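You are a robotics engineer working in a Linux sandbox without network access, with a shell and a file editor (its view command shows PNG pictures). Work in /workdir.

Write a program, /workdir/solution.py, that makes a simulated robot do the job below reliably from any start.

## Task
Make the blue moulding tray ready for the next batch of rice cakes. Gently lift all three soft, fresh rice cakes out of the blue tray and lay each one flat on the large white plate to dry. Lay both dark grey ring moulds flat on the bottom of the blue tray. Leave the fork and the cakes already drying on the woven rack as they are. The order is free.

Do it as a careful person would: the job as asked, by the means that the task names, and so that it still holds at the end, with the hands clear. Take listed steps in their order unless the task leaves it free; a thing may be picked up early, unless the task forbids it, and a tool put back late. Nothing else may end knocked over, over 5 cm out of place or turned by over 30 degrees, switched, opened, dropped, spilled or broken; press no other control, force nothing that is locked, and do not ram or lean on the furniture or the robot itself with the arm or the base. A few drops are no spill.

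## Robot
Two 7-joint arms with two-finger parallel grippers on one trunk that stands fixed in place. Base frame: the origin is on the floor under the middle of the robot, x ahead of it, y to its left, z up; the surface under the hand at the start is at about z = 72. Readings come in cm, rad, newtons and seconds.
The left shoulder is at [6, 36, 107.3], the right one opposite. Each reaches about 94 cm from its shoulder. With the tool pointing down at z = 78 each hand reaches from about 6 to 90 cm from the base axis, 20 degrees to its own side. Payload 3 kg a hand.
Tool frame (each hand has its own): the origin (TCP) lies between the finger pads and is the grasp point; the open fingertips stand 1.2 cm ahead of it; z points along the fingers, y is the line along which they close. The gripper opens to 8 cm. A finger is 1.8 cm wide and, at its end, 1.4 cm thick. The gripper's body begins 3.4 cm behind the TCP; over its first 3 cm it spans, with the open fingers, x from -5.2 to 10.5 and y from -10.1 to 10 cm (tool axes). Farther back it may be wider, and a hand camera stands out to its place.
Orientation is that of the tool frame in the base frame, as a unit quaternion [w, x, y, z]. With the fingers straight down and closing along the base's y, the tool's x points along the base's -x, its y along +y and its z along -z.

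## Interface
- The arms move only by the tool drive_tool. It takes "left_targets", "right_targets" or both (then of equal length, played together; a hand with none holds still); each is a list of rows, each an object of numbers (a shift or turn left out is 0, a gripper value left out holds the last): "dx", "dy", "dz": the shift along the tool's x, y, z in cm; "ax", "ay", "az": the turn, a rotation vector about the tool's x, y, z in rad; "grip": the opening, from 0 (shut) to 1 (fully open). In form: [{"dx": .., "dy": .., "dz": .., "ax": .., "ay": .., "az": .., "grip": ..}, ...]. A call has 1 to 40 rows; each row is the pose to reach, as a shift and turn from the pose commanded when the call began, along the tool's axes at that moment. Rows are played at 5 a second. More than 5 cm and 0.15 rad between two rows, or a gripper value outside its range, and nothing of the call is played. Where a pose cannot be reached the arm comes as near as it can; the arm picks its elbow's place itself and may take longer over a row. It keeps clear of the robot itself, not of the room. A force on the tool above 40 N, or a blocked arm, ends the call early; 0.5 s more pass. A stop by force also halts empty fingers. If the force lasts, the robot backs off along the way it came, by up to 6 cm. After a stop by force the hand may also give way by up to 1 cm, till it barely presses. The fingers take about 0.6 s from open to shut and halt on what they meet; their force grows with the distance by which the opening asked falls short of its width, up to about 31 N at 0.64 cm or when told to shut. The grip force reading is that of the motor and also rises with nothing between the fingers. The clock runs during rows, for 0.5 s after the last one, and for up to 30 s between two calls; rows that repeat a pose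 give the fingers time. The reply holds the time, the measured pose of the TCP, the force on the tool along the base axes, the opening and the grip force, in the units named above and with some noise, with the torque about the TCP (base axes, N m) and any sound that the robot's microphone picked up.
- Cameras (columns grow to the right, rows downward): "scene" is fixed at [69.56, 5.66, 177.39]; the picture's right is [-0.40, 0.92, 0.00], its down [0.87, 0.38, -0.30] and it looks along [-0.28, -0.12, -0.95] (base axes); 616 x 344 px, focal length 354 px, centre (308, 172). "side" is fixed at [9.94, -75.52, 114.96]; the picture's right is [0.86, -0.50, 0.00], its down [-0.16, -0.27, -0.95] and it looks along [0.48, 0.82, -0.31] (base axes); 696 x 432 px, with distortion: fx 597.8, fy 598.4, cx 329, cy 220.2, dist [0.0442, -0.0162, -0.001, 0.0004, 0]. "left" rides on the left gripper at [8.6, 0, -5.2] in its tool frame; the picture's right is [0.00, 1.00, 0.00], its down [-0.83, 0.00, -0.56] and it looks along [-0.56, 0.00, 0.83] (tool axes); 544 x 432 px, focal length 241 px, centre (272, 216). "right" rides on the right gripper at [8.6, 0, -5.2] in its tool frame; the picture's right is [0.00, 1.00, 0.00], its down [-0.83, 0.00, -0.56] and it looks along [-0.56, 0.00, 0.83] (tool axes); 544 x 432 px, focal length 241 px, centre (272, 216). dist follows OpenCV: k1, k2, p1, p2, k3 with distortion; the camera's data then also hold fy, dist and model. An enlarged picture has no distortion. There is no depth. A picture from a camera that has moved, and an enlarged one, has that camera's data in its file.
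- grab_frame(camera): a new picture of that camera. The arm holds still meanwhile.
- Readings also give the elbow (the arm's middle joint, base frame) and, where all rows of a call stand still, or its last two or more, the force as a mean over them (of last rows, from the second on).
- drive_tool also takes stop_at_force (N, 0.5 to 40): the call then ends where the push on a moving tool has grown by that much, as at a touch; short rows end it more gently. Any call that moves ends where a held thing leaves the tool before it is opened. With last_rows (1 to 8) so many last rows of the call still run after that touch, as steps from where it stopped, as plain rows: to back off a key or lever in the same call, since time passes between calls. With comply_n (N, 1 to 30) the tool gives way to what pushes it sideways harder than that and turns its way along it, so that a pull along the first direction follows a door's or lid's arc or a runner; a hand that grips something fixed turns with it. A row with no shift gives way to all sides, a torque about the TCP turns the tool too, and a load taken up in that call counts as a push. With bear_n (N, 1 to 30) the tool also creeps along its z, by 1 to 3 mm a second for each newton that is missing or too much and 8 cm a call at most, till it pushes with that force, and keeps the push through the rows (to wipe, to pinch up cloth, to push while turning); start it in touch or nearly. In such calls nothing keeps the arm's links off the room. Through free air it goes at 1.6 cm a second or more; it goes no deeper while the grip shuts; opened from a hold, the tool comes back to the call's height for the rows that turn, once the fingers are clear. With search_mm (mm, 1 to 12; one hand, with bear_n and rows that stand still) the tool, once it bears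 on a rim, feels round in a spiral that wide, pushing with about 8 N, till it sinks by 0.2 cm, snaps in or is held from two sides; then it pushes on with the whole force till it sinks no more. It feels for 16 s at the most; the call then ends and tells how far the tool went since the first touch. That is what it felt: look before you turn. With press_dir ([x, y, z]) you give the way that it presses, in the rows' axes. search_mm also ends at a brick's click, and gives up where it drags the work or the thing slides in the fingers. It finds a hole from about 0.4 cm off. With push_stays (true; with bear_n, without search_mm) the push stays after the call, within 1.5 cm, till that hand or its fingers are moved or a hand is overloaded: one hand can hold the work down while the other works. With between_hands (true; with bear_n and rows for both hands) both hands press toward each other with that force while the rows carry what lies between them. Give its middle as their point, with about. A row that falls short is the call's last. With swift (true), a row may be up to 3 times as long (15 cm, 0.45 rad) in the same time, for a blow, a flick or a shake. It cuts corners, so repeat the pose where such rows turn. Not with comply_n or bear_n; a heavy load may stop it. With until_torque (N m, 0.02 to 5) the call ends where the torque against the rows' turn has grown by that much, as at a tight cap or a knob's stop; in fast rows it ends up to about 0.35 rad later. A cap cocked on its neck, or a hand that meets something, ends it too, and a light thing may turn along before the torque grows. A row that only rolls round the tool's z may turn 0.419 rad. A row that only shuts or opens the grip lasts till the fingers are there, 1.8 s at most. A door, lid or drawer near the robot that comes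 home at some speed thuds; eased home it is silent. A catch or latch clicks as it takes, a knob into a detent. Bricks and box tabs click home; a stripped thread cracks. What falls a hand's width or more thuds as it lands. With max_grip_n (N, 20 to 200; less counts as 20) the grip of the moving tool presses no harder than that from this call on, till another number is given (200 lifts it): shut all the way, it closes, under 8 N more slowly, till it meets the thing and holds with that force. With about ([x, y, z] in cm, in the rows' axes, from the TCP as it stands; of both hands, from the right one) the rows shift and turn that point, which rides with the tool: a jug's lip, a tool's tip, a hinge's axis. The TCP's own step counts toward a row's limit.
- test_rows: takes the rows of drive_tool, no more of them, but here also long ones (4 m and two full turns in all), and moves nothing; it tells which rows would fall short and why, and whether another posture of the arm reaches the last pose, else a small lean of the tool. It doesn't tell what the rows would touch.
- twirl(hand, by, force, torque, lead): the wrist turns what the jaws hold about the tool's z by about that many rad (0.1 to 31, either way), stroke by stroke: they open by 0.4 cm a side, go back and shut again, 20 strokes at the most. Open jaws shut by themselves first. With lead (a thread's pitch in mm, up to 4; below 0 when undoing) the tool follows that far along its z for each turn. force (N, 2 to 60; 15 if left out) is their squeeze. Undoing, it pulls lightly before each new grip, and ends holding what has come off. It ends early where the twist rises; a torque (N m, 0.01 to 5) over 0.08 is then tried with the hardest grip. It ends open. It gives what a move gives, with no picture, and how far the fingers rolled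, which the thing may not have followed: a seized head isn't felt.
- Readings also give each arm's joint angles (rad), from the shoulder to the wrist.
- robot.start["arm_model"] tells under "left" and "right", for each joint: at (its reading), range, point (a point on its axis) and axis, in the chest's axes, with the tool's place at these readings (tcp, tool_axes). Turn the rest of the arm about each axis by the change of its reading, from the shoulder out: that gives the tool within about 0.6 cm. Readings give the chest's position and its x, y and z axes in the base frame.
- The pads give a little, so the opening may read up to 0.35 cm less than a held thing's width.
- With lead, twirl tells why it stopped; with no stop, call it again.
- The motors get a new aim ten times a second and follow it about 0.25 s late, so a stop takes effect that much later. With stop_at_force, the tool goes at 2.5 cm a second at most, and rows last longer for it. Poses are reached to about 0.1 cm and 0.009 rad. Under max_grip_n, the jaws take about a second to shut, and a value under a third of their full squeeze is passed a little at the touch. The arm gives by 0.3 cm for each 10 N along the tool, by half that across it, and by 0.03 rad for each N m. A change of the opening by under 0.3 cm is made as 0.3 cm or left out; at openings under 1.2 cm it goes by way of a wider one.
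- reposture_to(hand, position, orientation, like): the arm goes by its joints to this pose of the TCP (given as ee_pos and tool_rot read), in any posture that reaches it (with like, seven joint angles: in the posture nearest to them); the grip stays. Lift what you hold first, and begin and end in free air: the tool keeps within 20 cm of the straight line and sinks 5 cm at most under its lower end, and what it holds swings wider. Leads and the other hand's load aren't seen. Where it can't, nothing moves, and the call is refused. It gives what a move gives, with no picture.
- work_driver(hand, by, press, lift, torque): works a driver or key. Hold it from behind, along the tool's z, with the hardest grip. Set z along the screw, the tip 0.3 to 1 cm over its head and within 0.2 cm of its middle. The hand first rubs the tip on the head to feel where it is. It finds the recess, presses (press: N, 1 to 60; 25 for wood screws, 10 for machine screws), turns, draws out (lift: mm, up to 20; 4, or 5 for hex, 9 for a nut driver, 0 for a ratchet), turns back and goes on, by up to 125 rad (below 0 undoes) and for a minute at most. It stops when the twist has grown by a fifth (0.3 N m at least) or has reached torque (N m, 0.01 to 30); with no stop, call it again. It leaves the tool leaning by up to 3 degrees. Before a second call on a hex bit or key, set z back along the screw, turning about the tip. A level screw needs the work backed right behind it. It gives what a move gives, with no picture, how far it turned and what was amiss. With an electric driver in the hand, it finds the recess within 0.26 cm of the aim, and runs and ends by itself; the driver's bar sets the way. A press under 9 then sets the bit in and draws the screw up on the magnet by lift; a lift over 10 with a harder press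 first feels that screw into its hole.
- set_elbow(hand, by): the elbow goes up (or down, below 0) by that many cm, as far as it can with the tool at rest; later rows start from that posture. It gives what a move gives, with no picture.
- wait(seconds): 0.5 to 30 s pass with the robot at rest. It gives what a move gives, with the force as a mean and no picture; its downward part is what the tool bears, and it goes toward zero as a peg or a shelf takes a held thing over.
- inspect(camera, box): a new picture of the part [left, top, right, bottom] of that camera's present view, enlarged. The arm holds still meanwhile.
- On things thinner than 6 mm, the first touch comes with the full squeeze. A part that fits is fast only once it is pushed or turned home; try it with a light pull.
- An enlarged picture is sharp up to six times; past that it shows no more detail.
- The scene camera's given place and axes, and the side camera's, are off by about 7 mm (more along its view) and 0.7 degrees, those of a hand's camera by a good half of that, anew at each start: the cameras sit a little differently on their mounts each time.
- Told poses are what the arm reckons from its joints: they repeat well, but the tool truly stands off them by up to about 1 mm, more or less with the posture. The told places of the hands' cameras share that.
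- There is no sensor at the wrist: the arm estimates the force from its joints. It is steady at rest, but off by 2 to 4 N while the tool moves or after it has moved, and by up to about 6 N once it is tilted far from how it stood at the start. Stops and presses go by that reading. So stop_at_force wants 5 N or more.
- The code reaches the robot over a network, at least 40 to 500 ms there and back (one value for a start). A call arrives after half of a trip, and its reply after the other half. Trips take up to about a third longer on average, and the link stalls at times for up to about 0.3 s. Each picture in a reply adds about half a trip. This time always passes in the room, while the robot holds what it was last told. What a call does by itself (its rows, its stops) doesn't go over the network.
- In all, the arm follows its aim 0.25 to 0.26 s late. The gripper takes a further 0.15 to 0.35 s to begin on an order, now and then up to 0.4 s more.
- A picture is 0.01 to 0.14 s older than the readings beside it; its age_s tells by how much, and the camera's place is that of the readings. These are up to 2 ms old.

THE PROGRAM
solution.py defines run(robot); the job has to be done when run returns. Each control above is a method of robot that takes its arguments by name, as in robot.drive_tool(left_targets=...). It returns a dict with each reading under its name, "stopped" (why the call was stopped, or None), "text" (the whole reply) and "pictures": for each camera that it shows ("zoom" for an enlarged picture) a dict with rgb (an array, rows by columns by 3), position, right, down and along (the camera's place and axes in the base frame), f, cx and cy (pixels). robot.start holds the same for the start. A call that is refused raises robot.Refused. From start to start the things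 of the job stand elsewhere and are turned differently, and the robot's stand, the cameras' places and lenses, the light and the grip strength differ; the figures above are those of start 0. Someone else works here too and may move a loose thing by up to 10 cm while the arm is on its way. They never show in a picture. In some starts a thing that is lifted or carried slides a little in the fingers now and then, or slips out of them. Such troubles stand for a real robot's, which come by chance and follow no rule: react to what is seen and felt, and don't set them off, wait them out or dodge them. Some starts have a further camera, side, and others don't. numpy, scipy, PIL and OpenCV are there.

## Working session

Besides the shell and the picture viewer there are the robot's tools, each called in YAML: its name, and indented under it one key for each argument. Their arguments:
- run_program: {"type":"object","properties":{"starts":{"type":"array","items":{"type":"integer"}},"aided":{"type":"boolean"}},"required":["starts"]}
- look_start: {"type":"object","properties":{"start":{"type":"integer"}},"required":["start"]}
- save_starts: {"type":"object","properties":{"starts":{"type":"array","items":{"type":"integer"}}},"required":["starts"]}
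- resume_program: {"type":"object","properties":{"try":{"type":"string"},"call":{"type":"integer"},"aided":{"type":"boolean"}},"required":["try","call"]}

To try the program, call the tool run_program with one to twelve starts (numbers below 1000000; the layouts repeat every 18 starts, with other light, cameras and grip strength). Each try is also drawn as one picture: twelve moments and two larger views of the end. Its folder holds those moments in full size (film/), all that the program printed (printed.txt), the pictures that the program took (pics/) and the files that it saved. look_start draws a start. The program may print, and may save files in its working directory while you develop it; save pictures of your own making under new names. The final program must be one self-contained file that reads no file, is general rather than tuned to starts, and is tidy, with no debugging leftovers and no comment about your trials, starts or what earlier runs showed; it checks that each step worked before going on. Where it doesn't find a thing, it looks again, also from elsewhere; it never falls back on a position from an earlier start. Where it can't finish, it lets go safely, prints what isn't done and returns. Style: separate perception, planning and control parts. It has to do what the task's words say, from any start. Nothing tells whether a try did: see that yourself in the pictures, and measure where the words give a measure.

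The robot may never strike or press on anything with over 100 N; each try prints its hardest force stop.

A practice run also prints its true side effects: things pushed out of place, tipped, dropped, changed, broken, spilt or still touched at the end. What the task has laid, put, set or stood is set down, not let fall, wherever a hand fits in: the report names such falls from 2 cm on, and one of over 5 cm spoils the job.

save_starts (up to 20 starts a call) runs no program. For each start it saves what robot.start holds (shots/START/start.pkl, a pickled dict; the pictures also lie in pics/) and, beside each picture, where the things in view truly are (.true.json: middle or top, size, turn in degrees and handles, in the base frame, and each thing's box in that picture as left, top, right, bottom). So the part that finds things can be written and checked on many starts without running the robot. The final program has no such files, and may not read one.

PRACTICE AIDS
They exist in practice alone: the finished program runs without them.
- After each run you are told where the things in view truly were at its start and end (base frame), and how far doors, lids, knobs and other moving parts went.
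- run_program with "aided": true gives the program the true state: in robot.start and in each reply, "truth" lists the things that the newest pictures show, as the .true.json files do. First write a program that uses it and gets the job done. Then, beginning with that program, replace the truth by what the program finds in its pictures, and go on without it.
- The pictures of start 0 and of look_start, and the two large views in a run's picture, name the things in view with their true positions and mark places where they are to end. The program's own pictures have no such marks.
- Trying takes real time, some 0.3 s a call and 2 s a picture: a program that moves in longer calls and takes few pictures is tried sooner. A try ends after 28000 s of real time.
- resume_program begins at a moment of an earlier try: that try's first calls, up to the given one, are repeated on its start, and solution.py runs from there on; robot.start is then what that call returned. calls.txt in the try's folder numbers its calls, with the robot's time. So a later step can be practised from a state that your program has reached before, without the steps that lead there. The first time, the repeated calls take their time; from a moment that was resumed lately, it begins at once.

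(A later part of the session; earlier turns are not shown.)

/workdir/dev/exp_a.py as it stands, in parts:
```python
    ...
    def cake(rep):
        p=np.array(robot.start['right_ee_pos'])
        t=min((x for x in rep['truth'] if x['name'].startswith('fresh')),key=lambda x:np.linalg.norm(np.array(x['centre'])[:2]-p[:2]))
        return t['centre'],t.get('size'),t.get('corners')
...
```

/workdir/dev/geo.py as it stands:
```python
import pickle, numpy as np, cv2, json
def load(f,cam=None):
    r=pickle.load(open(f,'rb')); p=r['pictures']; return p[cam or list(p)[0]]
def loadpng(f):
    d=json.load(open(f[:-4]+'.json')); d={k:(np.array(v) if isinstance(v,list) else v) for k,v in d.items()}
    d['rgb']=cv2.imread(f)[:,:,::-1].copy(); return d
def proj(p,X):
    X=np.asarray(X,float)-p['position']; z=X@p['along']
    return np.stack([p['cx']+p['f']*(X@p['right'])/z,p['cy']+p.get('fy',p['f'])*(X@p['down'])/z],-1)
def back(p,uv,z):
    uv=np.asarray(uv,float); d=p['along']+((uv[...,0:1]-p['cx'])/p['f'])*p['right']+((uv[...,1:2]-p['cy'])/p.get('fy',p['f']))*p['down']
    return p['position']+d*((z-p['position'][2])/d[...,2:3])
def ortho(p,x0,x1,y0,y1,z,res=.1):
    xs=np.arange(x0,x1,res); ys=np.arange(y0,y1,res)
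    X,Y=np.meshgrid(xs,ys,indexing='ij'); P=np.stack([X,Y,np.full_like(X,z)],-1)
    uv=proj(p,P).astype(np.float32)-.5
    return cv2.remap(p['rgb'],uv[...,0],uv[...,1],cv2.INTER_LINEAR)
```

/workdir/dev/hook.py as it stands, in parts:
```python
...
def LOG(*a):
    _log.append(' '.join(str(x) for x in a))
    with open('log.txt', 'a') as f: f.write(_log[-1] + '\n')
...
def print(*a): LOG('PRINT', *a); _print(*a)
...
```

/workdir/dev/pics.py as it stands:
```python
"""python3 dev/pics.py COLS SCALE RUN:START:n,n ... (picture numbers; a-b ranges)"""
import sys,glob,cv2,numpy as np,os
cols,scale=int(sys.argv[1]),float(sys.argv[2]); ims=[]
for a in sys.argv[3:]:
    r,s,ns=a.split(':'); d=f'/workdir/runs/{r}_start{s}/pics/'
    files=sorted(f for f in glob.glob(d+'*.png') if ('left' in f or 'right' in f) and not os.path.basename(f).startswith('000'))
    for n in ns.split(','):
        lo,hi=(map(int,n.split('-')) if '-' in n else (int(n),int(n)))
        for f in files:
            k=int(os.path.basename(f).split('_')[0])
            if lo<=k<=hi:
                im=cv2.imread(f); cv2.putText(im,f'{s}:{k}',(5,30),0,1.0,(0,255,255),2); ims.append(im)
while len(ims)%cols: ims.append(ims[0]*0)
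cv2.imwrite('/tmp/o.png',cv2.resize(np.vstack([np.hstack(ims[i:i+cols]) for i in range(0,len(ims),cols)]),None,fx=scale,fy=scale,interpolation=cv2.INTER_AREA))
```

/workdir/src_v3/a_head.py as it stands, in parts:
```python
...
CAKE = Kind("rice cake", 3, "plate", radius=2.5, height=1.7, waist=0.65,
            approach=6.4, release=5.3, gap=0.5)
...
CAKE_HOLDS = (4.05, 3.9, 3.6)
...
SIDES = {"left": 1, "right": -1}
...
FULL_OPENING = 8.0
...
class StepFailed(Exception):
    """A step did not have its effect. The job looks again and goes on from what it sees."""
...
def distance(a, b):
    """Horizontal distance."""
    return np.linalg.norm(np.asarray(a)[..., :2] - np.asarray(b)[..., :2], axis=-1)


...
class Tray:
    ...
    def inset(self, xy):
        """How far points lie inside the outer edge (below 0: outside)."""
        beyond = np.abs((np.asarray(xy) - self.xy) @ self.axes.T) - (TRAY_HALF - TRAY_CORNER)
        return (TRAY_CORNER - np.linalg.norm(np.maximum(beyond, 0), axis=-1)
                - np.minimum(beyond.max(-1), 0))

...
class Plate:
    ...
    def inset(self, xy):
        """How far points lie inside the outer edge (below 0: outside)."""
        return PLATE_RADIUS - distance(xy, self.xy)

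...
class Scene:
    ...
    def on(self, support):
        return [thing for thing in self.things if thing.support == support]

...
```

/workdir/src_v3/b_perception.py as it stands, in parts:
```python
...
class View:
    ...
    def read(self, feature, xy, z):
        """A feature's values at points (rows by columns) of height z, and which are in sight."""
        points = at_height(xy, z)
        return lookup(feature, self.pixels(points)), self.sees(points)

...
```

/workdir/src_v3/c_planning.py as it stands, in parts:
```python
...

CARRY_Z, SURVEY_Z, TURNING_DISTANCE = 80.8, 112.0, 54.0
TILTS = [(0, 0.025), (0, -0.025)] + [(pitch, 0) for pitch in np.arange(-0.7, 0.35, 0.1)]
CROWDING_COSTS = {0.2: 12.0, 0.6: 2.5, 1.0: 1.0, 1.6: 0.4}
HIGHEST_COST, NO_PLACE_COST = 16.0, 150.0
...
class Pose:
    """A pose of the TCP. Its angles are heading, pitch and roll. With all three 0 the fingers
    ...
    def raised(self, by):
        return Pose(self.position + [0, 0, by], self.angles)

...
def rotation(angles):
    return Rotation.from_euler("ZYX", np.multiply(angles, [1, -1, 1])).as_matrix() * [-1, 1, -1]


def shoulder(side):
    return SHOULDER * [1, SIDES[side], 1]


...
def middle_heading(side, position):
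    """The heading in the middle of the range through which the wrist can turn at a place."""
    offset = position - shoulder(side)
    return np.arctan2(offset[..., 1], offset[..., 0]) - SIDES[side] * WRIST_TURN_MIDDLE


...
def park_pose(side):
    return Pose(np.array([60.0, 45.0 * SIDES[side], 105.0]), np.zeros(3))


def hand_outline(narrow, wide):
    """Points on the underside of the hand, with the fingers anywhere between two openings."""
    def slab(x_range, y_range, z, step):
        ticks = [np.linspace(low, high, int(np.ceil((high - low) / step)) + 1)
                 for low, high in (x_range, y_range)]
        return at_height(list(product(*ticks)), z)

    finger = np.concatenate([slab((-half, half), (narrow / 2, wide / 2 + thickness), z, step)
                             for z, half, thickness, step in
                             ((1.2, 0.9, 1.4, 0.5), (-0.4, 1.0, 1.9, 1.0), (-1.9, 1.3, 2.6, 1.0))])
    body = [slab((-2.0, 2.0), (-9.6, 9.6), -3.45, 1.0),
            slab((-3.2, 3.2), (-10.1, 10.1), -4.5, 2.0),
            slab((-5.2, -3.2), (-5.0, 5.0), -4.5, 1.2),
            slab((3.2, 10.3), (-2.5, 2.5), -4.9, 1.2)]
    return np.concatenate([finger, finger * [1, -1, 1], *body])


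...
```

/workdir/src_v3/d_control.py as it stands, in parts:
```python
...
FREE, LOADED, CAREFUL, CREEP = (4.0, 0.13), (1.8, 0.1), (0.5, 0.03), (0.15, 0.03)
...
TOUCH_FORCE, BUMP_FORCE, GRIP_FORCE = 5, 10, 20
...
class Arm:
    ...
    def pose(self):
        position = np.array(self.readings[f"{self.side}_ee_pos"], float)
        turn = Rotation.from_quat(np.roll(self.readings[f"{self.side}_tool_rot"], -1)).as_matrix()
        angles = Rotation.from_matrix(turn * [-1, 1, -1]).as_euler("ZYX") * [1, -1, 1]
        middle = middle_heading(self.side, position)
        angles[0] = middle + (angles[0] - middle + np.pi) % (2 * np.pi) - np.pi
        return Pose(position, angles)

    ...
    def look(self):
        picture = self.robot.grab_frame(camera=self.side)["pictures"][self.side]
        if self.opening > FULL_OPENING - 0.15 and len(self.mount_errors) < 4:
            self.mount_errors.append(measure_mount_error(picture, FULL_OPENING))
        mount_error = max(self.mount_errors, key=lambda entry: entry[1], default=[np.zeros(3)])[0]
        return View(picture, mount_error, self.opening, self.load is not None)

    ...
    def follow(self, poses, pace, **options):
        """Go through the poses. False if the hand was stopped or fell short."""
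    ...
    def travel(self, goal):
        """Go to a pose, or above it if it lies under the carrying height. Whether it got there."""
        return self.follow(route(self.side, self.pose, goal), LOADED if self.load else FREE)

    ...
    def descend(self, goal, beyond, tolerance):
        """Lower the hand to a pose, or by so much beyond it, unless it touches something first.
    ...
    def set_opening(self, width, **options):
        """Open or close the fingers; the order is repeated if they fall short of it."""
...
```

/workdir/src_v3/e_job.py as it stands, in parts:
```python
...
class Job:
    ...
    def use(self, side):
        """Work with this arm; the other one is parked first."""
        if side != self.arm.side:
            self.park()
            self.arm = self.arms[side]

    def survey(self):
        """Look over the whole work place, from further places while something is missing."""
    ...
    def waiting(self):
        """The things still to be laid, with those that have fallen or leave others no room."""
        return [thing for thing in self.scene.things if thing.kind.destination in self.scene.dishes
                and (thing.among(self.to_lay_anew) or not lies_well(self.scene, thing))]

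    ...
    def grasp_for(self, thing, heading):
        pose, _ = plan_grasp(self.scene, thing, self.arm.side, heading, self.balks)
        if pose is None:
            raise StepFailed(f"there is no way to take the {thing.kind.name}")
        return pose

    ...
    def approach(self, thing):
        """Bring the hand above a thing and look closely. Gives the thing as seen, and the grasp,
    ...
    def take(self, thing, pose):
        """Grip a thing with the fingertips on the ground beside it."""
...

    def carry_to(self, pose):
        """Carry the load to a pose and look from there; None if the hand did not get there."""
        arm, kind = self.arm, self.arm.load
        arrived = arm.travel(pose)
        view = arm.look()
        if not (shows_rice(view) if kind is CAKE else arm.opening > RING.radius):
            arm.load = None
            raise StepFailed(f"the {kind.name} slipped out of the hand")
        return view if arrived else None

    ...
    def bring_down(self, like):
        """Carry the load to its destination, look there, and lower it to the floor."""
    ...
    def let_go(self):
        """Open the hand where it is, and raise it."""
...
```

View /tmp/o.png

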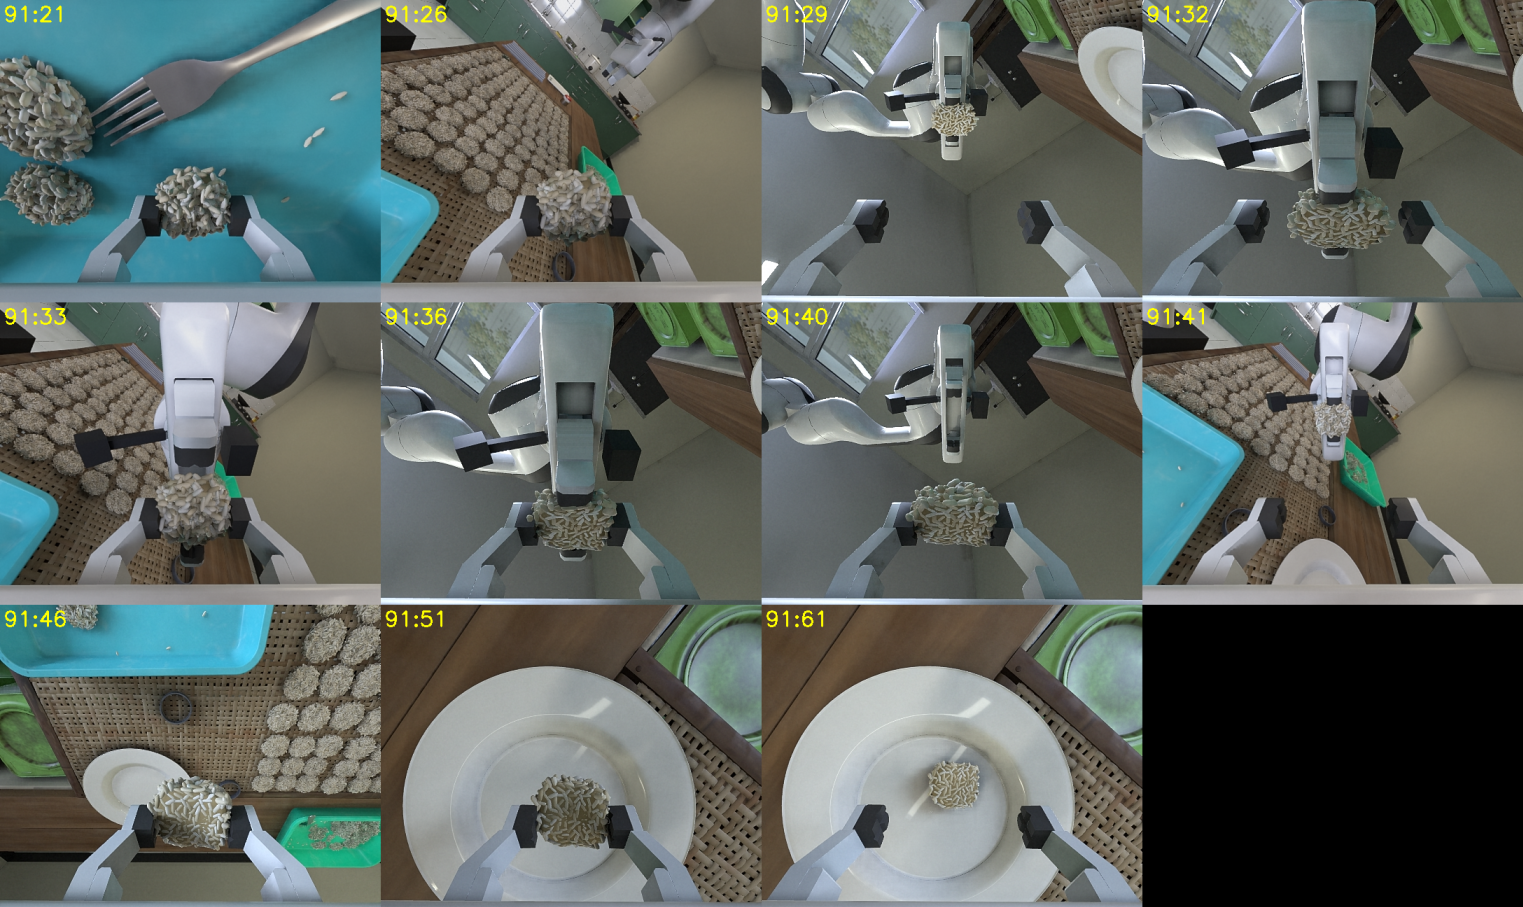

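```bash
cd /workdir && cat dev/rp.py; cat dev/ev_held.py; cat dev/lifts.py | head -30; ls runs | wc -l
```

```text
"""replay helpers: the looks of a run with their readings"""
import sys,glob,re,ast,os; sys.path.insert(0,'/workdir/dev')
import geo,numpy as np
def LOG(*a): pass
exec(''.join(open(f).read() for f in sorted(glob.glob('/workdir/src/[a-e]_*.py'))))
np.set_printoptions(precision=2,suppress=True,linewidth=200)
def looks(d):
    fs=[f for f in sorted(glob.glob(d+'/pics/*.png')) if not os.path.basename(f).startswith('000')]
    L=open(d+'/log.txt').read().split('\n'); w={'l':8.,'r':8.}; out=[]; me={}
    for i,l in enumerate(L):
        m=re.match(r'\d+ t [\d.]+ ([lr]) .* w ([\d.]+) ',l)
        if m: w[m.group(1)]=float(m.group(2))
        m=re.match(r'(\d+) LOOK (\w+) (.*)',l)
        if m:
            h=m.group(2)[0]
            mm=re.search(r'measure_mount_error \(array\(\[(.*?)\]\), np.float64\((.*?)\)',L[i+1])
            if mm: me.setdefault(h,[]).append((float(mm.group(2)),[float(x) for x in mm.group(1).split(',')]))
            out.append(dict(n=int(m.group(1)),side=m.group(2),w=w[h],truth=ast.literal_eval(m.group(3)),me=np.array(max(me[h])[1]),nxt=L[i+1:i+4]))
    assert len(out)==len(fs),(d,len(out),len(fs))
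    for o,f in zip(out,fs):
        o['f']=f; o['z']=geo.loadpng(f)['position'][2]
    return out
def view(o): return View(geo.loadpng(o['f']),o['me'],o['w'],o['w']<6.1)
exec(open('/workdir/dev/rp.py').read())
import pickle
out=[]
for d in sorted(glob.glob('runs/01[01269]_start*')+glob.glob('runs/02*_start*')):
    try: L=looks(d)
    except Exception as e: continue
    for o in L:
        if o['w']<4.5 and o['w']>3 and o['z']>83 and o['truth'] is not None and any(l.startswith('grain') for l in o['nxt']):
            v=view(o); tcp=v.position-(CAMERA_AXES@(CAMERA_PLACE+v.mount_error))@v.axes
            if tcp[2]<79: continue
            held=any(n=='fresh' and c[2]>tcp[2]-3 for n,c in o['truth'])
            column,row=tool_pixels(v.picture,np.array([0.4,0,0.1]),v.mount_error).astype(int)
            out.append((d[5:],o['n'],held,v.picture['rgb'][row-70:row+70,column-80:column+80].copy(),v.picture['f']))
pickle.dump(out,open('/tmp/held.pkl','wb')); print(len(out),sum(o[2] for o in out))
ims=[o for o in out if not o[2]][:16]+[o for o in out if o[2]][::7][:16]
ims=[o[3][...,::-1] for o in ims]
while len(ims)%8: ims.append(ims[0]*0)
cv2.imwrite('/tmp/o.png',np.vstack([np.hstack(ims[i:i+8]) for i in range(0,len(ims),8)]))
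"""pairs of lift pictures of unlogged runs: python3 dev/lifts.py RUN..."""
exec(open('/workdir/dev/rp.py').read())
import cv2,json
def pairs(d):
    fs=[f for f in sorted(glob.glob(d+'/pics/*.png')) if not os.path.basename(f).startswith('000')]
    P=[json.load(open(f[:-3]+'json')) for f in fs]
    for i in range(len(fs)-1):
        dp=np.subtract(P[i+1]['position'],P[i]['position'])
        if abs(dp[2]-0.7)<0.15 and np.hypot(*dp[:2])<0.3: yield fs[0],fs[i-1],fs[i],fs[i+1],fs[i+2]
if __name__=='__main__':
  for r in sys.argv[1:]:
    for d in sorted(glob.glob(f'/workdir/runs/{r}_start*')):
        out=[]; me=None
        for f0,fh,a,b,c in pairs(d):
            if me is None: me=measure_mount_error(geo.loadpng(f0),8.0)[0]
            va,vb,vc=(View(geo.loadpng(f),me,4.0,True) for f in (a,b,c))
            out.append('%s:%.2f/%.2f'%(os.path.basename(a)[:3],cake_slide(va,vb),cake_slide(vb,vc)))
        print(d[-11:],*out)
105
```

```bash
cd /workdir && cat dev/ed.py | head -20; python3 - <<'EOF'
import re
def sub(f,a,b):
    s=open(f).read(); assert s.count(a)==1,(f,a,s.count(a)); open(f,'w').write(s.replace(a,b))
P='src/c_planning.py'; C='src/d_control.py'; J='src/e_job.py'
sub(P,'''CARRY_Z, SURVEY_Z, TURNING_DISTANCE = 80.8, 112.0, 54.0
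''','''CARRY_Z, SURVEY_Z, TURNING_DISTANCE = 80.8, 112.0, 54.0
MEETING_PLACE = np.array([52.0, 0.0, 98.0])
''')
sub(P,'''def shoulder(side):''','''def angles_of(turn):
    return Rotation.from_matrix(turn * [-1, 1, -1]).as_euler("ZYX") * [1, -1, 1]


def shoulder(side):''')
sub(P,'''def hand_outline(narrow, wide):''','''def meeting_poses(side, pitch):
    """Where a hand stands clear of the other and where it meets it to pass a cake on: face to
    face, with their fingers crosswise. Pitch is that of the hand against the cake."""
    facing = rotation(SIDES[side] * np.array([0, np.pi / 4, -np.pi / 2]))
    turn = facing @ rotation([0, 0, 0]).T @ rotation([0, pitch, 0])
    return [Pose(MEETING_PLACE - back * turn[:, 2], angles_of(turn)) for back in (10.0, 0.5)]


def hand_outline(narrow, wide):''')
sub(C,'''        angles = Rotation.from_matrix(turn * [-1, 1, -1]).as_euler("ZYX") * [1, -1, 1]
        middle = middle_heading(self.side, position)
''','''        angles, middle = angles_of(turn), middle_heading(self.side, position)
''')
sub(J,'''    def carry_to(self, pose):''','''    def turn_over(self, pitch):
        """Pass the cake to the other hand, which takes it from its other face and carries on."""
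        giver = self.arm
        taker = next(arm for arm in self.arms.values() if arm is not giver)
        (giver_clear, giving), (taker_clear, taking) = (meeting_poses(giver.side, pitch),
                                                        meeting_poses(taker.side, 0))
        if (self.carry_to(giving) and taker.travel(taker_clear)
                and taker.follow([taking], CAREFUL, stop_at_force=BUMP_FORCE)):
            taker.set_opening(CAKE_HOLDS[-1])
            giver.set_opening(FULL_OPENING)
            giver.load, taker.load = None, CAKE
            giver.follow([giver_clear], LOADED)
            self.use(taker.side)
        else:
            taker.travel(park_pose(taker.side))
            raise StepFailed("the hands could not meet")

    def carry_to(self, pose):''')
EOF
cat > dev/exp_flip.py <<'EOF'

def _run(robot):
    job = Job(robot); job.use('right')
    for k in range(3):
        job.survey()
        things = [t for t in job.waiting() if t.kind is CAKE and t.support == 'tray']
        thing = min(things, key=lambda t: job.scene.dishes['tray'].inset(t.xy)) if k != 1 else min(things, key=lambda t: distance(t.xy, last))
        thing, pose = job.approach(thing)
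        job.attempts.append(thing); last = thing.xy
        try:
            job.take(thing, pose)
            LOG('PRINT take', k, pose)
            job.turn_over(pose.angles[1])
            if k == 0:
                back = job.grasp_for(thing, 0)
                job.carry_to(back); job.arm.descend(back.raised(0.4), 0, 0.6)
            else:
                job.bring_down((0, 0, 0))
        except StepFailed as e: print(k, e)
        job.let_go(); job.arm.look()
        if k == 1: break
EOF
dev/build.sh dev/hook.py dev/exp_flip.py
```

```text
A, B, C, D, J = ('/workdir/src/%s.py' % n for n in ('a_head', 'b_perception', 'c_planning', 'd_control', 'e_job'))
def sub(path, old, new, count=1):
    s = open(path).read()
    assert s.count(old) >= 1, (path, old)
    open(path, 'w').write(s.replace(old, new, count))
def cut(path, start, end, new):
    s = open(path).read()
    i = s.index(start); j = s.index(end, i) if end else len(s)
    open(path, 'w').write(s[:i] + new + s[j:])
1360 solution.py
```

run_program:
  starts: [78,79,80,81,82,83]

```text
start 78: the program ran to its end; ended at 127 s after 59 calls; force stops 0; side effects: fresh cake tipped; picture: runs/031_start78/film.png
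truly, at the start (base frame, cm): fresh rice cake middle [33.3, -13.2, 73.0]; dinner plate middle [69.9, -15.5, 73.4], turned 49.0 degrees; fresh rice cake middle [39.4, -15.2, 73.0]; fresh rice cake middle [38.7, -4.9, 73.0]; ring mould middle [60.5, 9.3, 72.6], turned -169.0 degrees; blue tray top [33.8, -7.9, 72.3], turned -89.0 degrees; ring mould middle [69.6, 9.1, 72.6], turned 162.0 degrees; drying rice cake middle [55.7, 18.1, 72.7], turned 67.0 degrees; drying rice cake middle [49.4, 19.3, 72.7], turned -82.0 degrees; drying rice cake middle [62.0, 18.6, 72.7], turned 154.0 degrees; drying rice cake middle [55.6, 24.0, 72.7], turned -154.0 degrees; drying rice cake middle [67.4, 18.7, 72.8], turned -113.0 degrees; drying rice cake middle [43.5, 20.5, 72.8], turned 43.0 degrees; drying rice cake middle [62.1, 24.2, 72.7], turned -110.0 degrees; drying rice cake middle [49.2, 25.1, 72.7], turned 144.0 degrees; drying rice cake middle [67.3, 23.9, 72.8], turned -97.0 degrees
truly, at the end (base frame, cm): fresh rice cake middle [33.4, -13.1, 73.0]; dinner plate middle [69.9, -15.5, 73.4], turned 49.0 degrees; fresh rice cake middle [39.4, -15.2, 73.3]; fresh rice cake middle [38.7, -4.8, 73.0]; ring mould middle [60.5, 9.3, 72.6], turned -169.0 degrees; blue tray top [33.9, -7.9, 72.3], turned -89.0 degrees; ring mould middle [69.6, 9.1, 72.6], turned 162.0 degrees; blue moulding tray middle [33.9, -7.9, 74.6], turned -89.0 degrees; fork middle [30.1, -1.9, 72.9], turned -64.0 degrees; steel bowl middle [38.3, -43.0, 66.6], turned -90.0 degrees; drying rice cake middle [61.7, 48.3, 72.8], turned 67.0 degrees; drying rice cake middle [57.3, 42.5, 72.7], turned -69.0 degrees; drying rice cake middle [62.9, 42.7, 72.7], turned -148.0 degrees; drying rice cake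 middle [55.4, 48.3, 72.7], turned 142.0 degrees; plain tin lid middle [38.6, -43.8, 63.9], turned -88.0 degrees; drying rice cake middle [67.1, 48.1, 72.7], turned 179.0 degrees
1 the rice cake did not come up with the hand

start 79: the program ran to its end; ended at 231 s after 93 calls; force stops 0; side effects: fresh cake tipped; fresh cake tipped; fresh cake was dropped, not set down; fresh cake was dropped, not set down; fresh rice cake was let fall 11 cm into its place; fresh rice cake was let fall 21 cm into its place; picture: runs/031_start79/film.png
truly, at the start (base frame, cm): fresh rice cake middle [34.8, -12.5, 73.0]; dinner plate middle [74.4, -12.3, 73.5], turned 7.0 degrees; fresh rice cake middle [40.9, -14.5, 73.0]; fresh rice cake middle [40.0, -4.1, 73.0]; ring mould middle [54.3, -1.3, 72.6], turned -174.0 degrees; blue tray top [35.2, -7.3, 72.3], turned -88.0 degrees; ring mould middle [71.8, 10.6, 72.6], turned -89.0 degrees; drying rice cake middle [62.0, 18.6, 72.7], turned 154.0 degrees; drying rice cake middle [55.7, 18.1, 72.7], turned 67.0 degrees; drying rice cake middle [62.1, 24.2, 72.7], turned -110.0 degrees; drying rice cake middle [55.6, 24.0, 72.7], turned -154.0 degrees; drying rice cake middle [67.4, 18.7, 72.8], turned -113.0 degrees; drying rice cake middle [67.3, 23.9, 72.8], turned -97.0 degrees; drying rice cake middle [49.4, 19.3, 72.7], turned -82.0 degrees; drying rice cake middle [62.0, 29.7, 72.7], turned -11.0 degrees; drying rice cake middle [49.2, 25.1, 72.7], turned 144.0 degrees
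truly, at the end (base frame, cm): fresh rice cake middle [70.4, -10.8, 73.6]; dinner plate middle [74.4, -12.3, 73.5], turned 7.0 degrees; fresh rice cake middle [52.4, -2.4, 73.5]; fresh rice cake middle [40.0, -4.1, 73.0]; ring mould middle [54.0, -1.9, 72.6], turned -172.0 degrees; blue tray top [35.2, -7.3, 72.3], turned -88.0 degrees; ring mould middle [71.8, 10.6, 72.6], turned -89.0 degrees; drying rice cake middle [67.4, 18.7, 72.8], turned -113.0 degrees; drying rice cake middle [72.7, 18.7, 72.8], turned 64.0 degrees; drying rice cake middle [62.0, 18.6, 72.7], turned 154.0 degrees; drying rice cake middle [55.7, 18.1, 72.7], turned 67.0 degrees; drying rice cake middle [67.3, 23.9, 72.8], turned -97.0 degrees; stained tin lid middle [64.8, -39.7, 65.7], turned -87.0 degrees; blue moulding tray middle [35.2, -7.3, 74.6], turned -88.0 degrees; drying rice cake middle [72.5, 24.1, 72.7], turned 10.0 degrees; drying rice cake middle [62.1, 24.2, 72.7], turned -110.0 degrees
0 the rice cake slipped out of the hand
1 the rice cake could not be brought to the plate

start 80: the program ran to its end; ended at 208 s after 74 calls; force stops 0; side effects: none; picture: runs/031_start80/film.png
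truly, at the start (base frame, cm): fresh rice cake middle [34.1, -11.3, 73.1]; dinner plate middle [77.5, -8.2, 73.5], turned -16.0 degrees; fresh rice cake middle [33.4, -18.3, 73.2]; fresh rice cake middle [42.6, -15.6, 73.2]; ring mould middle [74.9, 15.2, 72.8], turned -102.0 degrees; blue tray top [39.2, -11.2, 72.4], turned -175.0 degrees; ring mould middle [64.8, 14.4, 72.6], turned 118.0 degrees; drying rice cake middle [49.4, 24.3, 72.7], turned -82.0 degrees; drying rice cake middle [55.7, 23.1, 72.7], turned 67.0 degrees; drying rice cake middle [43.5, 25.5, 72.8], turned 43.0 degrees; drying rice cake middle [49.2, 30.1, 72.7], turned 144.0 degrees; drying rice cake middle [55.6, 29.0, 72.7], turned -154.0 degrees; drying rice cake middle [44.0, 31.1, 72.7], turned -156.0 degrees; drying rice cake middle [62.0, 23.6, 72.7], turned 154.0 degrees; drying rice cake middle [37.6, 24.7, 72.7], turned 112.0 degrees; drying rice cake middle [62.1, 29.2, 72.7], turned -110.0 degrees
truly, at the end (base frame, cm): fresh rice cake middle [34.0, -11.3, 73.1]; dinner plate middle [77.5, -8.2, 73.5], turned -16.0 degrees; fresh rice cake middle [81.0, -10.0, 73.5]; fresh rice cake middle [42.5, -15.6, 73.2]; ring mould middle [74.9, 15.2, 72.8], turned -102.0 degrees; blue tray top [39.0, -11.1, 72.4], turned -175.0 degrees; ring mould middle [64.8, 14.4, 72.6], turned 118.0 degrees; stained tin lid middle [64.8, -34.7, 65.7], turned -87.0 degrees; drying rice cake middle [72.7, 23.7, 72.8], turned 64.0 degrees; fork middle [44.7, -6.8, 73.0], turned -149.0 degrees; drying rice cake middle [67.4, 23.7, 72.8], turned -113.0 degrees; drying rice cake middle [62.0, 23.6, 72.7], turned 154.0 degrees; drying rice cake middle [72.5, 29.1, 72.7], turned 10.0 degrees; drying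 rice cake middle [67.3, 28.9, 72.8], turned -97.0 degrees; blue moulding tray middle [39.0, -11.1, 74.7], turned -175.0 degrees; drying rice cake middle [55.7, 23.1, 72.7], turned 67.0 degrees

start 81: the program ran to its end; ended at 120 s after 59 calls; force stops 0; side effects: fresh cake tipped; picture: runs/031_start81/film.png
truly, at the start (base frame, cm): fresh rice cake middle [33.3, -3.2, 73.0]; dinner plate middle [69.7, -4.9, 73.4], turned -76.0 degrees; fresh rice cake middle [39.4, -5.2, 73.0]; fresh rice cake middle [38.7, 5.1, 73.0]; ring mould middle [58.4, 19.2, 72.6], turned -161.0 degrees; blue tray top [33.9, 2.0, 72.3], turned -89.0 degrees; ring mould middle [75.0, 19.3, 72.8], turned -147.0 degrees; drying rice cake middle [55.7, 28.1, 72.7], turned 67.0 degrees; drying rice cake middle [62.0, 28.6, 72.7], turned 154.0 degrees; drying rice cake middle [55.6, 34.0, 72.7], turned -154.0 degrees; drying rice cake middle [62.1, 34.2, 72.7], turned -110.0 degrees; drying rice cake middle [67.4, 28.7, 72.8], turned -113.0 degrees; drying rice cake middle [49.4, 29.3, 72.7], turned -82.0 degrees; drying rice cake middle [67.3, 33.9, 72.8], turned -97.0 degrees; drying rice cake middle [49.2, 35.1, 72.7], turned 144.0 degrees; drying rice cake middle [62.0, 39.6, 72.7], turned -11.0 degrees
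truly, at the end (base frame, cm): fresh rice cake middle [33.3, -3.2, 73.0]; dinner plate middle [69.7, -4.9, 73.4], turned -76.0 degrees; fresh rice cake middle [39.5, -5.1, 73.3]; fresh rice cake middle [38.7, 5.1, 73.0]; ring mould middle [58.4, 19.2, 72.6], turned -161.0 degrees; blue tray top [33.8, 2.0, 72.3], turned -89.0 degrees; ring mould middle [75.0, 19.3, 72.8], turned -147.0 degrees; blue moulding tray middle [33.8, 2.0, 74.6], turned -89.0 degrees; fork middle [30.1, 8.0, 72.9], turned -64.0 degrees; steel bowl middle [38.3, -33.1, 66.6], turned -90.0 degrees; drying rice cake middle [62.4, 46.7, 72.7], turned -29.0 degrees; drying rice cake middle [56.4, 46.4, 72.7], turned 97.0 degrees; drying rice cake middle [62.0, 39.6, 72.7], turned -11.0 degrees; drying rice cake middle [55.3, 40.2, 72.7], turned -164.0 degrees; plain tin lid middle [38.6, -33.8, 63.9], turned -89.0 degrees; drying rice cake middle [57.3, 52.5, 72.7], turned -69.0 degrees
1 the rice cake did not come up with the hand

start 82: the program ran to its end; ended at 127 s after 59 calls; force stops 0; side effects: fresh cake tipped; picture: runs/031_start82/film.png
truly, at the start (base frame, cm): fresh rice cake middle [38.3, -8.2, 73.0]; dinner plate middle [76.3, -10.2, 73.4], turned -98.0 degrees; fresh rice cake middle [44.4, -10.2, 73.0]; fresh rice cake middle [43.7, 0.1, 73.0]; ring mould middle [61.2, 11.0, 72.6], turned 44.0 degrees; blue tray top [38.8, -2.9, 72.3], turned -89.0 degrees; ring mould middle [76.8, 13.3, 72.6], turned 20.0 degrees; drying rice cake middle [60.6, 29.0, 72.7], turned -154.0 degrees; drying rice cake middle [60.7, 23.1, 72.7], turned 67.0 degrees; drying rice cake middle [67.1, 29.2, 72.7], turned -110.0 degrees; drying rice cake middle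 [60.3, 35.2, 72.7], turned -164.0 degrees; drying rice cake middle [54.2, 30.1, 72.7], turned 144.0 degrees; drying rice cake middle [67.0, 23.6, 72.7], turned 154.0 degrees; drying rice cake middle [54.4, 24.3, 72.7], turned -82.0 degrees; drying rice cake middle [67.0, 34.7, 72.7], turned -11.0 degrees; drying rice cake middle [54.0, 36.0, 72.7], turned -48.0 degrees
truly, at the end (base frame, cm): fresh rice cake middle [38.4, -8.2, 73.0]; dinner plate middle [76.3, -10.2, 73.4], turned -98.0 degrees; fresh rice cake middle [45.3, -9.6, 73.3]; fresh rice cake middle [43.7, 0.2, 73.0]; ring mould middle [61.2, 11.0, 72.6], turned 44.0 degrees; blue tray top [38.9, -2.9, 72.3], turned -89.0 degrees; ring mould middle [76.8, 13.3, 72.6], turned 20.0 degrees; blue moulding tray middle [38.9, -2.9, 74.6], turned -89.0 degrees; fork middle [35.1, 3.1, 72.9], turned -64.0 degrees; steel bowl middle [43.3, -38.0, 66.6], turned -90.0 degrees; drying rice cake middle [62.3, 47.5, 72.7], turned -69.0 degrees; drying rice cake middle [61.4, 41.4, 72.7], turned 97.0 degrees; drying rice cake middle [55.8, 47.8, 72.7], turned -121.0 degrees; drying rice cake middle [55.0, 41.6, 72.8], turned 173.0 degrees; plain tin lid middle [43.6, -38.8, 63.9], turned -88.0 degrees; drying rice cake middle [60.4, 53.3, 72.7], turned 142.0 degrees
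1 the rice cake did not come up with the hand

start 83: the program ran to its end; ended at 179 s after 71 calls; force stops 0; side effects: fresh cake tipped; fresh cake was dropped, not set down; fresh rice cake was let fall 19 cm into its place; picture: runs/031_start83/film.png
truly, at the start (base frame, cm): fresh rice cake middle [34.8, -2.6, 73.0]; dinner plate middle [74.2, -3.0, 73.5], turned -80.0 degrees; fresh rice cake middle [40.4, -5.6, 73.0]; fresh rice cake middle [41.5, 4.7, 73.0]; ring mould middle [63.8, 18.2, 72.6], turned -50.0 degrees; blue tray top [36.2, 2.5, 72.3], turned -99.0 degrees; ring mould middle [74.5, 19.6, 72.8], turned 39.0 degrees; drying rice cake middle [55.7, 28.1, 72.7], turned 67.0 degrees; drying rice cake middle [62.0, 28.6, 72.7], turned 154.0 degrees; drying rice cake middle [49.4, 29.3, 72.7], turned -82.0 degrees; drying rice cake middle [55.6, 34.0, 72.7], turned -154.0 degrees; drying rice cake middle [62.1, 34.2, 72.7], turned -110.0 degrees; drying rice cake middle [67.4, 28.7, 72.8], turned -113.0 degrees; drying rice cake middle [49.2, 35.1, 72.7], turned 144.0 degrees; drying rice cake middle [43.5, 30.5, 72.8], turned 43.0 degrees; drying rice cake middle [67.3, 33.9, 72.8], turned -97.0 degrees
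truly, at the end (base frame, cm): fresh rice cake middle [76.0, 0.2, 73.8]; dinner plate middle [74.2, -3.0, 73.5], turned -80.0 degrees; fresh rice cake middle [37.3, 2.3, 73.4]; fresh rice cake middle [41.5, 4.7, 73.0]; ring mould middle [63.8, 18.2, 72.6], turned -50.0 degrees; blue tray top [36.2, 2.5, 72.3], turned -99.0 degrees; ring mould middle [74.5, 19.6, 72.8], turned 39.0 degrees; drying rice cake middle [72.7, 28.7, 72.8], turned 64.0 degrees; drying rice cake middle [67.4, 28.7, 72.8], turned -113.0 degrees; drying rice cake middle [62.0, 28.6, 72.7], turned 154.0 degrees; drying rice cake middle [72.5, 34.1, 72.7], turned 10.0 degrees; stained tin lid middle [64.8, -29.8, 65.7], turned -88.0 degrees; drying rice cake middle [55.7, 28.1, 72.7], turned 67.0 degrees; drying rice cake middle [67.3, 33.9, 72.8], turned -97.0 degrees; drying rice cake middle [62.1, 34.2, 72.7], turned -110.0 degrees; drying rice cake middle [72.7, 39.4, 72.7], turned 160.0 degrees
0 the rice cake slipped out of the hand
```

```bash
cd /workdir && for s in 79 83; do echo == $s; grep -v '^ ' runs/031_start$s/log.txt | sed -e "s/ J \[.*\]  *$//" -e "s/F \[[^]]*\]//" | sed -n '18,200p' | grep -v LOOK | cut -c1-130 | head -90; done; grep -h 'PRINT take' runs/031_*/log.txt; python3 dev/pics.py 5 0.55 031:79:20-200 031:83:20-60
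```

```text
== 79
grain 1.18
NCC 0.85 [-2 -1]
PRINT take 0 Pose(position=array([ 40.87, -14.44,  73.65]), angles=array([-0.6,  0.1,  0. ]))
18 t 36.6 r 30  [50.94, -1.67, 96.46] [-0.18 -0.7   1.34]  w 3.92 0.3
19 t 38.1 r 4  [51.91, -0.49, 98.06] [-0.14 -0.78  1.47]  w 3.92 0.1
grain 1.05
21 t 43.5 l 22  [51.96, 9.97, 97.92] [-0.01  0.78 -1.56]  w 8.01 0.1
22 t 48.5 l 22 {'stop_at_force': 10} [52.0, 0.47, 98.07] [ 0.    0.79 -1.57]  w 8.01 0.0
23 t 50.8 l 1  [52.0, 0.49, 98.07] [ 0.    0.79 -1.57]  w 3.59 0.0
24 t 52.8 r 1  [51.92, -0.51, 98.07] [-0.14 -0.78  1.47]  w 7.96 0.0
25 t 55.4 r 9  [51.27, -9.95, 98.68] [-0.15 -0.78  1.46]  w 7.96 0.1
26 t 60.5 r 22  [60.08, -45.06, 104.87] [0.   0.01 0.01]  w 7.96 0.1
PRINT 27 reposture 63.9 [60.08, -45.1, 104.92] J [-0.43  0.02  0.26  2.1   0.    1.01 -0.17] None
28 t 70.0 l 27  [42.33, -12.62, 82.86] [-0.53  0.18 -0.19]  w 3.59 0.1
29 t 71.7 l 5  [40.88, -14.44, 80.81] [-0.6   0.11  0.  ]  w 3.59 0.0
grain 0.11
PRINT 0 the rice cake slipped out of the hand
31 t 74.4 l 9  [40.81, -14.5, 83.36] [-0.6   0.11  0.  ]  w 3.59 0.1
32 t 75.9 l 4  [40.8, -14.5, 83.34] [-0.6   0.11  0.  ]  w 3.59 0.0
33 t 77.6 l 1  [40.81, -14.5, 83.34] [-0.6   0.11  0.  ]  w 7.99 0.2
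35 t 81.1 l 12  [41.43, -4.9, 104.1] [-0.   -0.35 -0.  ]  w 7.99 0.1
37 t 84.1 l 9  [63.03, -2.97, 105.86] [ 0.01 -0.1  -0.  ]  w 7.99 0.1
39 t 89.6 l 16  [60.16, 45.05, 105.1] [-0.01 -0.    0.  ]  w 7.99 0.1
40 t 92.7 r 12  [70.11, -14.01, 105.93] [ 0.  -0.1  0. ]  w 7.96 0.0
42 t 97.8 r 12  [41.44, 7.04, 104.21] [-0.01 -0.35 -0.  ]  w 7.96 0.1
44 t 103.3 r 10  [41.35, -16.98, 104.06] [ 0.   -0.35  0.  ]  w 7.96 0.0
46 t 108.6 r 7  [31.51, -5.02, 103.55] [ 0.   -0.45  0.  ]  w 7.96 0.1
48 t 116.3 r 16  [59.93, -45.05, 105.03] [ 0. -0.  0.]  w 7.96 0.1
49 t 119.2 l 11  [67.47, 14.05, 105.11] [ 0.01 -0.19 -0.  ]  w 7.99 0.2
51 t 126.1 l 9  [53.53, -5.06, 103.65] [ 0.   -0.45  0.  ]  w 7.99 0.1
53 t 138.6 l 16  [60.17, 45.06, 104.97] [-0. -0. -0.]  w 7.99 0.1
54 t 143.1 r 15  [34.81, -12.21, 80.78] [1.2 0.  0. ]  w 7.96 0.1
56 t 144.5 r 1  [34.77, -12.21, 80.76] [ 1.2  -0.    0.01]  w 6.38 0.1
57 t 146.0 r 4  [34.77, -12.34, 80.86] [ 1.2 -0.  -0. ]  w 6.38 0.1
58 t 149.9 r 16 {'stop_at_force': 10} [34.68, -12.42, 74.75] [ 1.2   0.   -0.01]  w 6.38 0.0
59 t 153.1 r 16 {'stop_at_force': 5} [34.69, -12.43, 73.5] [ 1.2 -0.   0. ]  w 6.38 0.1 J [ 0.52  0.44  0.03  2.69 -0.64  0.02 -0.
60 t 154.3 r 1  [34.69, -12.43, 73.5] [ 1.2 -0.   0. ]  w 4.49 0.3
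61 t 155.6 r 1  [34.71, -12.4, 73.51] [ 1.2 -0.   0. ]  w 3.89 0.5
62 t 157.5 r 6  [34.67, -12.33, 74.7] [ 1.2 -0.   0. ]  w 3.87 0.0
64 t 159.4 r 5  [34.65, -12.36, 75.34] [ 1.2 -0.   0. ]  w 3.87 0.5
grain 0.93
NCC 0.93 [-1  1]
PRINT take 1 Pose(position=array([ 34.7 , -12.37,  73.57]), angles=array([ 1.2, -0. ,  0. ]))
66 t 166.4 r 30  [47.03, -4.0, 92.96] [ 0.35 -0.56  1.12]  w 3.87 0.7
67 t 169.5 r 12  [52.0, -0.46, 98.05] [ 0.   -0.79  1.56]  w 3.87 0.3
grain 0.88
69 t 174.8 l 22  [52.1, 9.96, 97.94] [-0.    0.79 -1.57]  w 7.99 0.0
70 t 179.9 l 22 {'stop_at_force': 10} [51.99, 0.51, 97.98] [ 0.    0.78 -1.57]  w 7.99 0.0
71 t 184.8 l 1  [51.98, 0.52, 97.99] [ 0.    0.78 -1.57]  w 3.63 0.4
72 t 186.8 r 1  [52.02, -0.46, 98.03] [-0.   -0.78  1.57]  w 8.01 0.0
73 t 189.2 r 9  [52.0, -10.0, 97.99] [-0.   -0.78  1.57]  w 8.01 0.0
74 t 194.3 r 22  [60.16, -44.93, 105.0] [ 0. -0. -0.]  w 8.01 0.1
75 t 201.7 l 30  [49.32, 3.79, 98.03] [-1.5   0.29 -0.97]  w 3.61 0.3
76 t 207.6 l 26  [49.33, 3.74, 97.98] [-2.99 -0.2  -0.38]  w 3.61 0.3
77 t 214.7 l 38  [69.44, -10.2, 84.96] [ 2.39 -0.5   0.01]  w 3.61 0.8 J [ 2.86 -1.72 -1.6   1.47 -1.94  1.08 -2.65]  ['left hand 
grain 1.05
79 t 216.5 l 9  [69.42, -10.18, 84.97] [ 2.39 -0.5   0.  ]  w 3.61 0.0 J [ 2.86 -1.72 -1.6   1.47 -1.94  1.07 -2.64]  ['left hand 
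grain 1.05
81 t 218.3 l 9  [69.42, -10.18, 84.97] [ 2.39 -0.5   0.  ]  w 3.61 0.4 J [ 2.86 -1.72 -1.6   1.47 -1.94  1.07 -2.64]  ['left hand 
grain 1.05
83 t 220.1 l 9  [69.5, -10.12, 84.97] [ 2.39 -0.5   0.  ]  w 3.61 0.3 J [ 2.86 -1.72 -1.6   1.46 -1.94  1.07 -2.65]  ['left hand o
grain 1.04
85 t 222.2 l 14  [69.7, -10.08, 84.9] [ 2.41 -0.51  0.01]  w 3.61 0.3 J [ 2.86 -1.72 -1.6   1.46 -1.96  1.07 -2.62]  ['left hand o
grain 1.05
87 t 224.2 l 9  [69.71, -10.08, 84.91] [ 2.41 -0.51  0.01]  w 3.61 0.2 J [ 2.86 -1.72 -1.6   1.46 -1.96  1.07 -2.62]  ['left hand 
grain 1.07
PRINT 1 the rice cake could not be brought to the plate
89 t 225.7 l 1  [69.7, -10.08, 84.91] [ 2.41 -0.51  0.01]  w 5.3 0.1
90 t 228.2 l 9  [69.71, -10.04, 87.39] [ 2.41 -0.51  0.01]  w 5.3 0.1
91 t 229.7 l 4  [69.71, -10.04, 87.38] [ 2.41 -0.51  0.01]  w 5.3 0.0
92 t 230.9 l 1  [69.7, -10.04, 87.38] [ 2.42 -0.51  0.01]  w 8.01 0.1
== 83
grain 1.39
NCC 0.89 [-3  0]
PRINT take 0 Pose(position=array([40.34, -5.65, 73.65]), angles=array([-0.75,  0.1 ,  0.  ]))
18 t 39.4 r 30  [50.05, -1.16, 95.54] [-0.23 -0.65  1.25]  w 3.92 0.2
19 t 41.4 r 6  [52.02, -0.54, 98.06] [-0.15 -0.78  1.46]  w 3.92 0.1
grain 1.1
21 t 47.0 l 22  [52.01, 9.94, 97.86] [-0.    0.79 -1.57]  w 7.99 0.1
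22 t 52.2 l 22 {'stop_at_force': 10} [52.06, 0.58, 97.98] [-0.    0.79 -1.57]  w 7.99 0.0
23 t 54.3 l 1  [51.98, 0.53, 98.01] [-0.    0.79 -1.57]  w 3.62 0.0
24 t 56.2 r 1  [52.01, -0.54, 98.03] [-0.15 -0.78  1.46]  w 7.99 0.0
25 t 58.9 r 9  [51.33, -9.96, 98.64] [-0.13 -0.78  1.48]  w 7.99 0.0
26 t 64.1 r 22  [60.06, -44.95, 105.04] [ 0. -0. -0.]  w 7.99 0.1
PRINT 27 reposture 67.7 [60.07, -44.91, 105.05] J [-0.42  0.02  0.26  2.1  -0.01  1.02 -0.16] None
28 t 74.0 l 27  [42.17, -4.74, 83.47] [-0.64  0.2  -0.23]  w 3.62 0.1
29 t 76.2 l 6  [40.19, -5.7, 80.78] [-0.75  0.1  -0.  ]  w 3.62 0.2
grain 0.09
PRINT 0 the rice cake slipped out of the hand
31 t 79.3 l 9  [40.23, -5.67, 83.28] [-0.75  0.1  -0.  ]  w 3.62 0.0
32 t 80.9 l 4  [40.23, -5.67, 83.26] [-0.75  0.1  -0.  ]  w 3.62 0.0
33 t 83.1 l 1  [40.23, -5.67, 83.26] [-0.75  0.1  -0.  ]  w 7.99 0.1
35 t 87.2 l 13  [41.37, -4.94, 104.14] [-0.   -0.36 -0.  ]  w 7.99 0.0
37 t 90.4 l 9  [63.12, -3.05, 105.99] [ 0.  -0.1  0. ]  w 7.99 0.1
39 t 96.3 l 16  [60.05, 44.99, 104.92] [-0.01 -0.   -0.01]  w 7.99 0.1
40 t 101.3 r 17  [34.81, -2.52, 80.97] [ 1.04 -0.    0.  ]  w 7.99 0.1
42 t 103.1 r 1  [34.81, -2.51, 80.96] [ 1.05 -0.    0.  ]  w 6.4 0.1
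43 t 104.6 r 4  [34.81, -2.4, 80.82] [ 1.05 -0.    0.  ]  w 6.4 0.0
44 t 108.7 r 16 {'stop_at_force': 10} [34.75, -2.4, 74.73] [ 1.05 -0.    0.  ]  w 6.4 0.1
45 t 112.0 r 16 {'stop_at_force': 5} [34.72, -2.43, 73.55] [ 1.05  0.   -0.  ]  w 6.4 0.1 J [ 0.46  0.53  0.27  2.47 -0.73  0.2   
46 t 113.6 r 1  [34.72, -2.43, 73.55] [ 1.05  0.   -0.  ]  w 4.48 0.6
47 t 115.3 r 1  [34.72, -2.43, 73.55] [ 1.05  0.   -0.  ]  w 3.92 0.6
48 t 117.3 r 6  [34.77, -2.39, 74.68] [ 1.05  0.   -0.  ]  w 3.89 0.5
50 t 119.6 r 5  [34.73, -2.43, 75.42] [ 1.05  0.   -0.  ]  w 3.89 0.6
grain 1.01
NCC 0.89 [-2  0]
PRINT take 1 Pose(position=array([34.76, -2.43, 73.57]), angles=array([ 1.05, -0.  ,  0.  ]))
52 t 127.0 r 31  [47.88, -0.98, 93.87] [ 0.26 -0.6   1.19]  w 3.89 0.6
53 t 129.9 r 10  [51.94, -0.61, 97.88] [ 0.   -0.78  1.57]  w 3.89 0.4
grain 0.99
55 t 135.6 l 22  [52.12, 9.98, 97.99] [ 0.    0.79 -1.57]  w 7.99 0.0
56 t 140.8 l 22 {'stop_at_force': 10} [51.96, 0.47, 97.95] [-0.01  0.78 -1.57]  w 7.99 0.0
57 t 142.4 l 1  [51.96, 0.5, 97.95] [-0.01  0.78 -1.57]  w 3.56 0.7
58 t 144.3 r 1  [51.95, -0.59, 97.97] [ 0.   -0.78  1.57]  w 7.99 0.1
59 t 146.9 r 9  [51.96, -10.02, 98.01] [-0.   -0.79  1.57]  w 7.99 0.1
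60 t 152.1 r 22  [59.98, -45.01, 104.96] [-0. -0.  0.]  w 7.99 0.0
61 t 159.3 l 28  [70.26, 0.23, 85.06] [ 0.8   0.19 -0.38]  w 3.56 0.1
62 t 162.1 l 10  [76.05, 0.16, 80.83] [ 1.04 -0.   -0.  ]  w 3.56 0.4
grain 0.96
64 t 164.8 l 4  [76.15, 0.12, 80.8] [ 1.05 -0.   -0.  ]  w 3.56 0.7
65 t 168.6 l 15 {'stop_at_force': 10} [76.09, 0.26, 75.2] [1.05 0.   0.  ]  w 3.56 0.6
66 t 171.0 l 8 {'stop_at_force': 5} [76.08, 0.18, 74.49] [1.05 0.   0.  ]  w 3.56 0.6
67 t 172.3 l 1  [76.08, 0.18, 74.49] [1.05 0.   0.  ]  w 5.27 0.1
68 t 174.9 l 9  [76.04, 0.14, 77.06] [1.05 0.   0.  ]  w 5.27 0.1
69 t 176.9 l 6  [76.09, 0.22, 80.8] [1.05 0.   0.  ]  w 5.27 0.2
70 t 178.3 l 1  [76.05, 0.23, 80.75] [1.05 0.   0.  ]  w 7.97 0.0
PRINT take 0 Pose(position=array([ 39.39, -15.3 ,  73.65]), angles=array([-0.6,  0.1,  0. ]))
PRINT take 0 Pose(position=array([ 40.87, -14.44,  73.65]), angles=array([-0.6,  0.1,  0. ]))
PRINT take 1 Pose(position=array([ 34.7 , -12.37,  73.57]), angles=array([ 1.2, -0. ,  0. ]))
PRINT take 0 Pose(position=array([ 33.47, -18.14,  73.57]), angles=array([ 1.35, -0.  ,  0.  ]))
PRINT take 1 Pose(position=array([ 33.39, -17.7 ,  73.57]), angles=array([ 1.35, -0.  ,  0.  ]))
PRINT take 0 Pose(position=array([39.29, -5.3 , 73.65]), angles=array([-0.6,  0.1,  0. ]))
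PRINT take 0 Pose(position=array([ 44.43, -10.38,  73.65]), angles=array([-0.6,  0.1,  0. ]))
PRINT take 0 Pose(position=array([40.34, -5.65, 73.65]), angles=array([-0.75,  0.1 ,  0.  ]))
PRINT take 1 Pose(position=array([34.76, -2.43, 73.57]), angles=array([ 1.05, -0.  ,  0.  ]))
```

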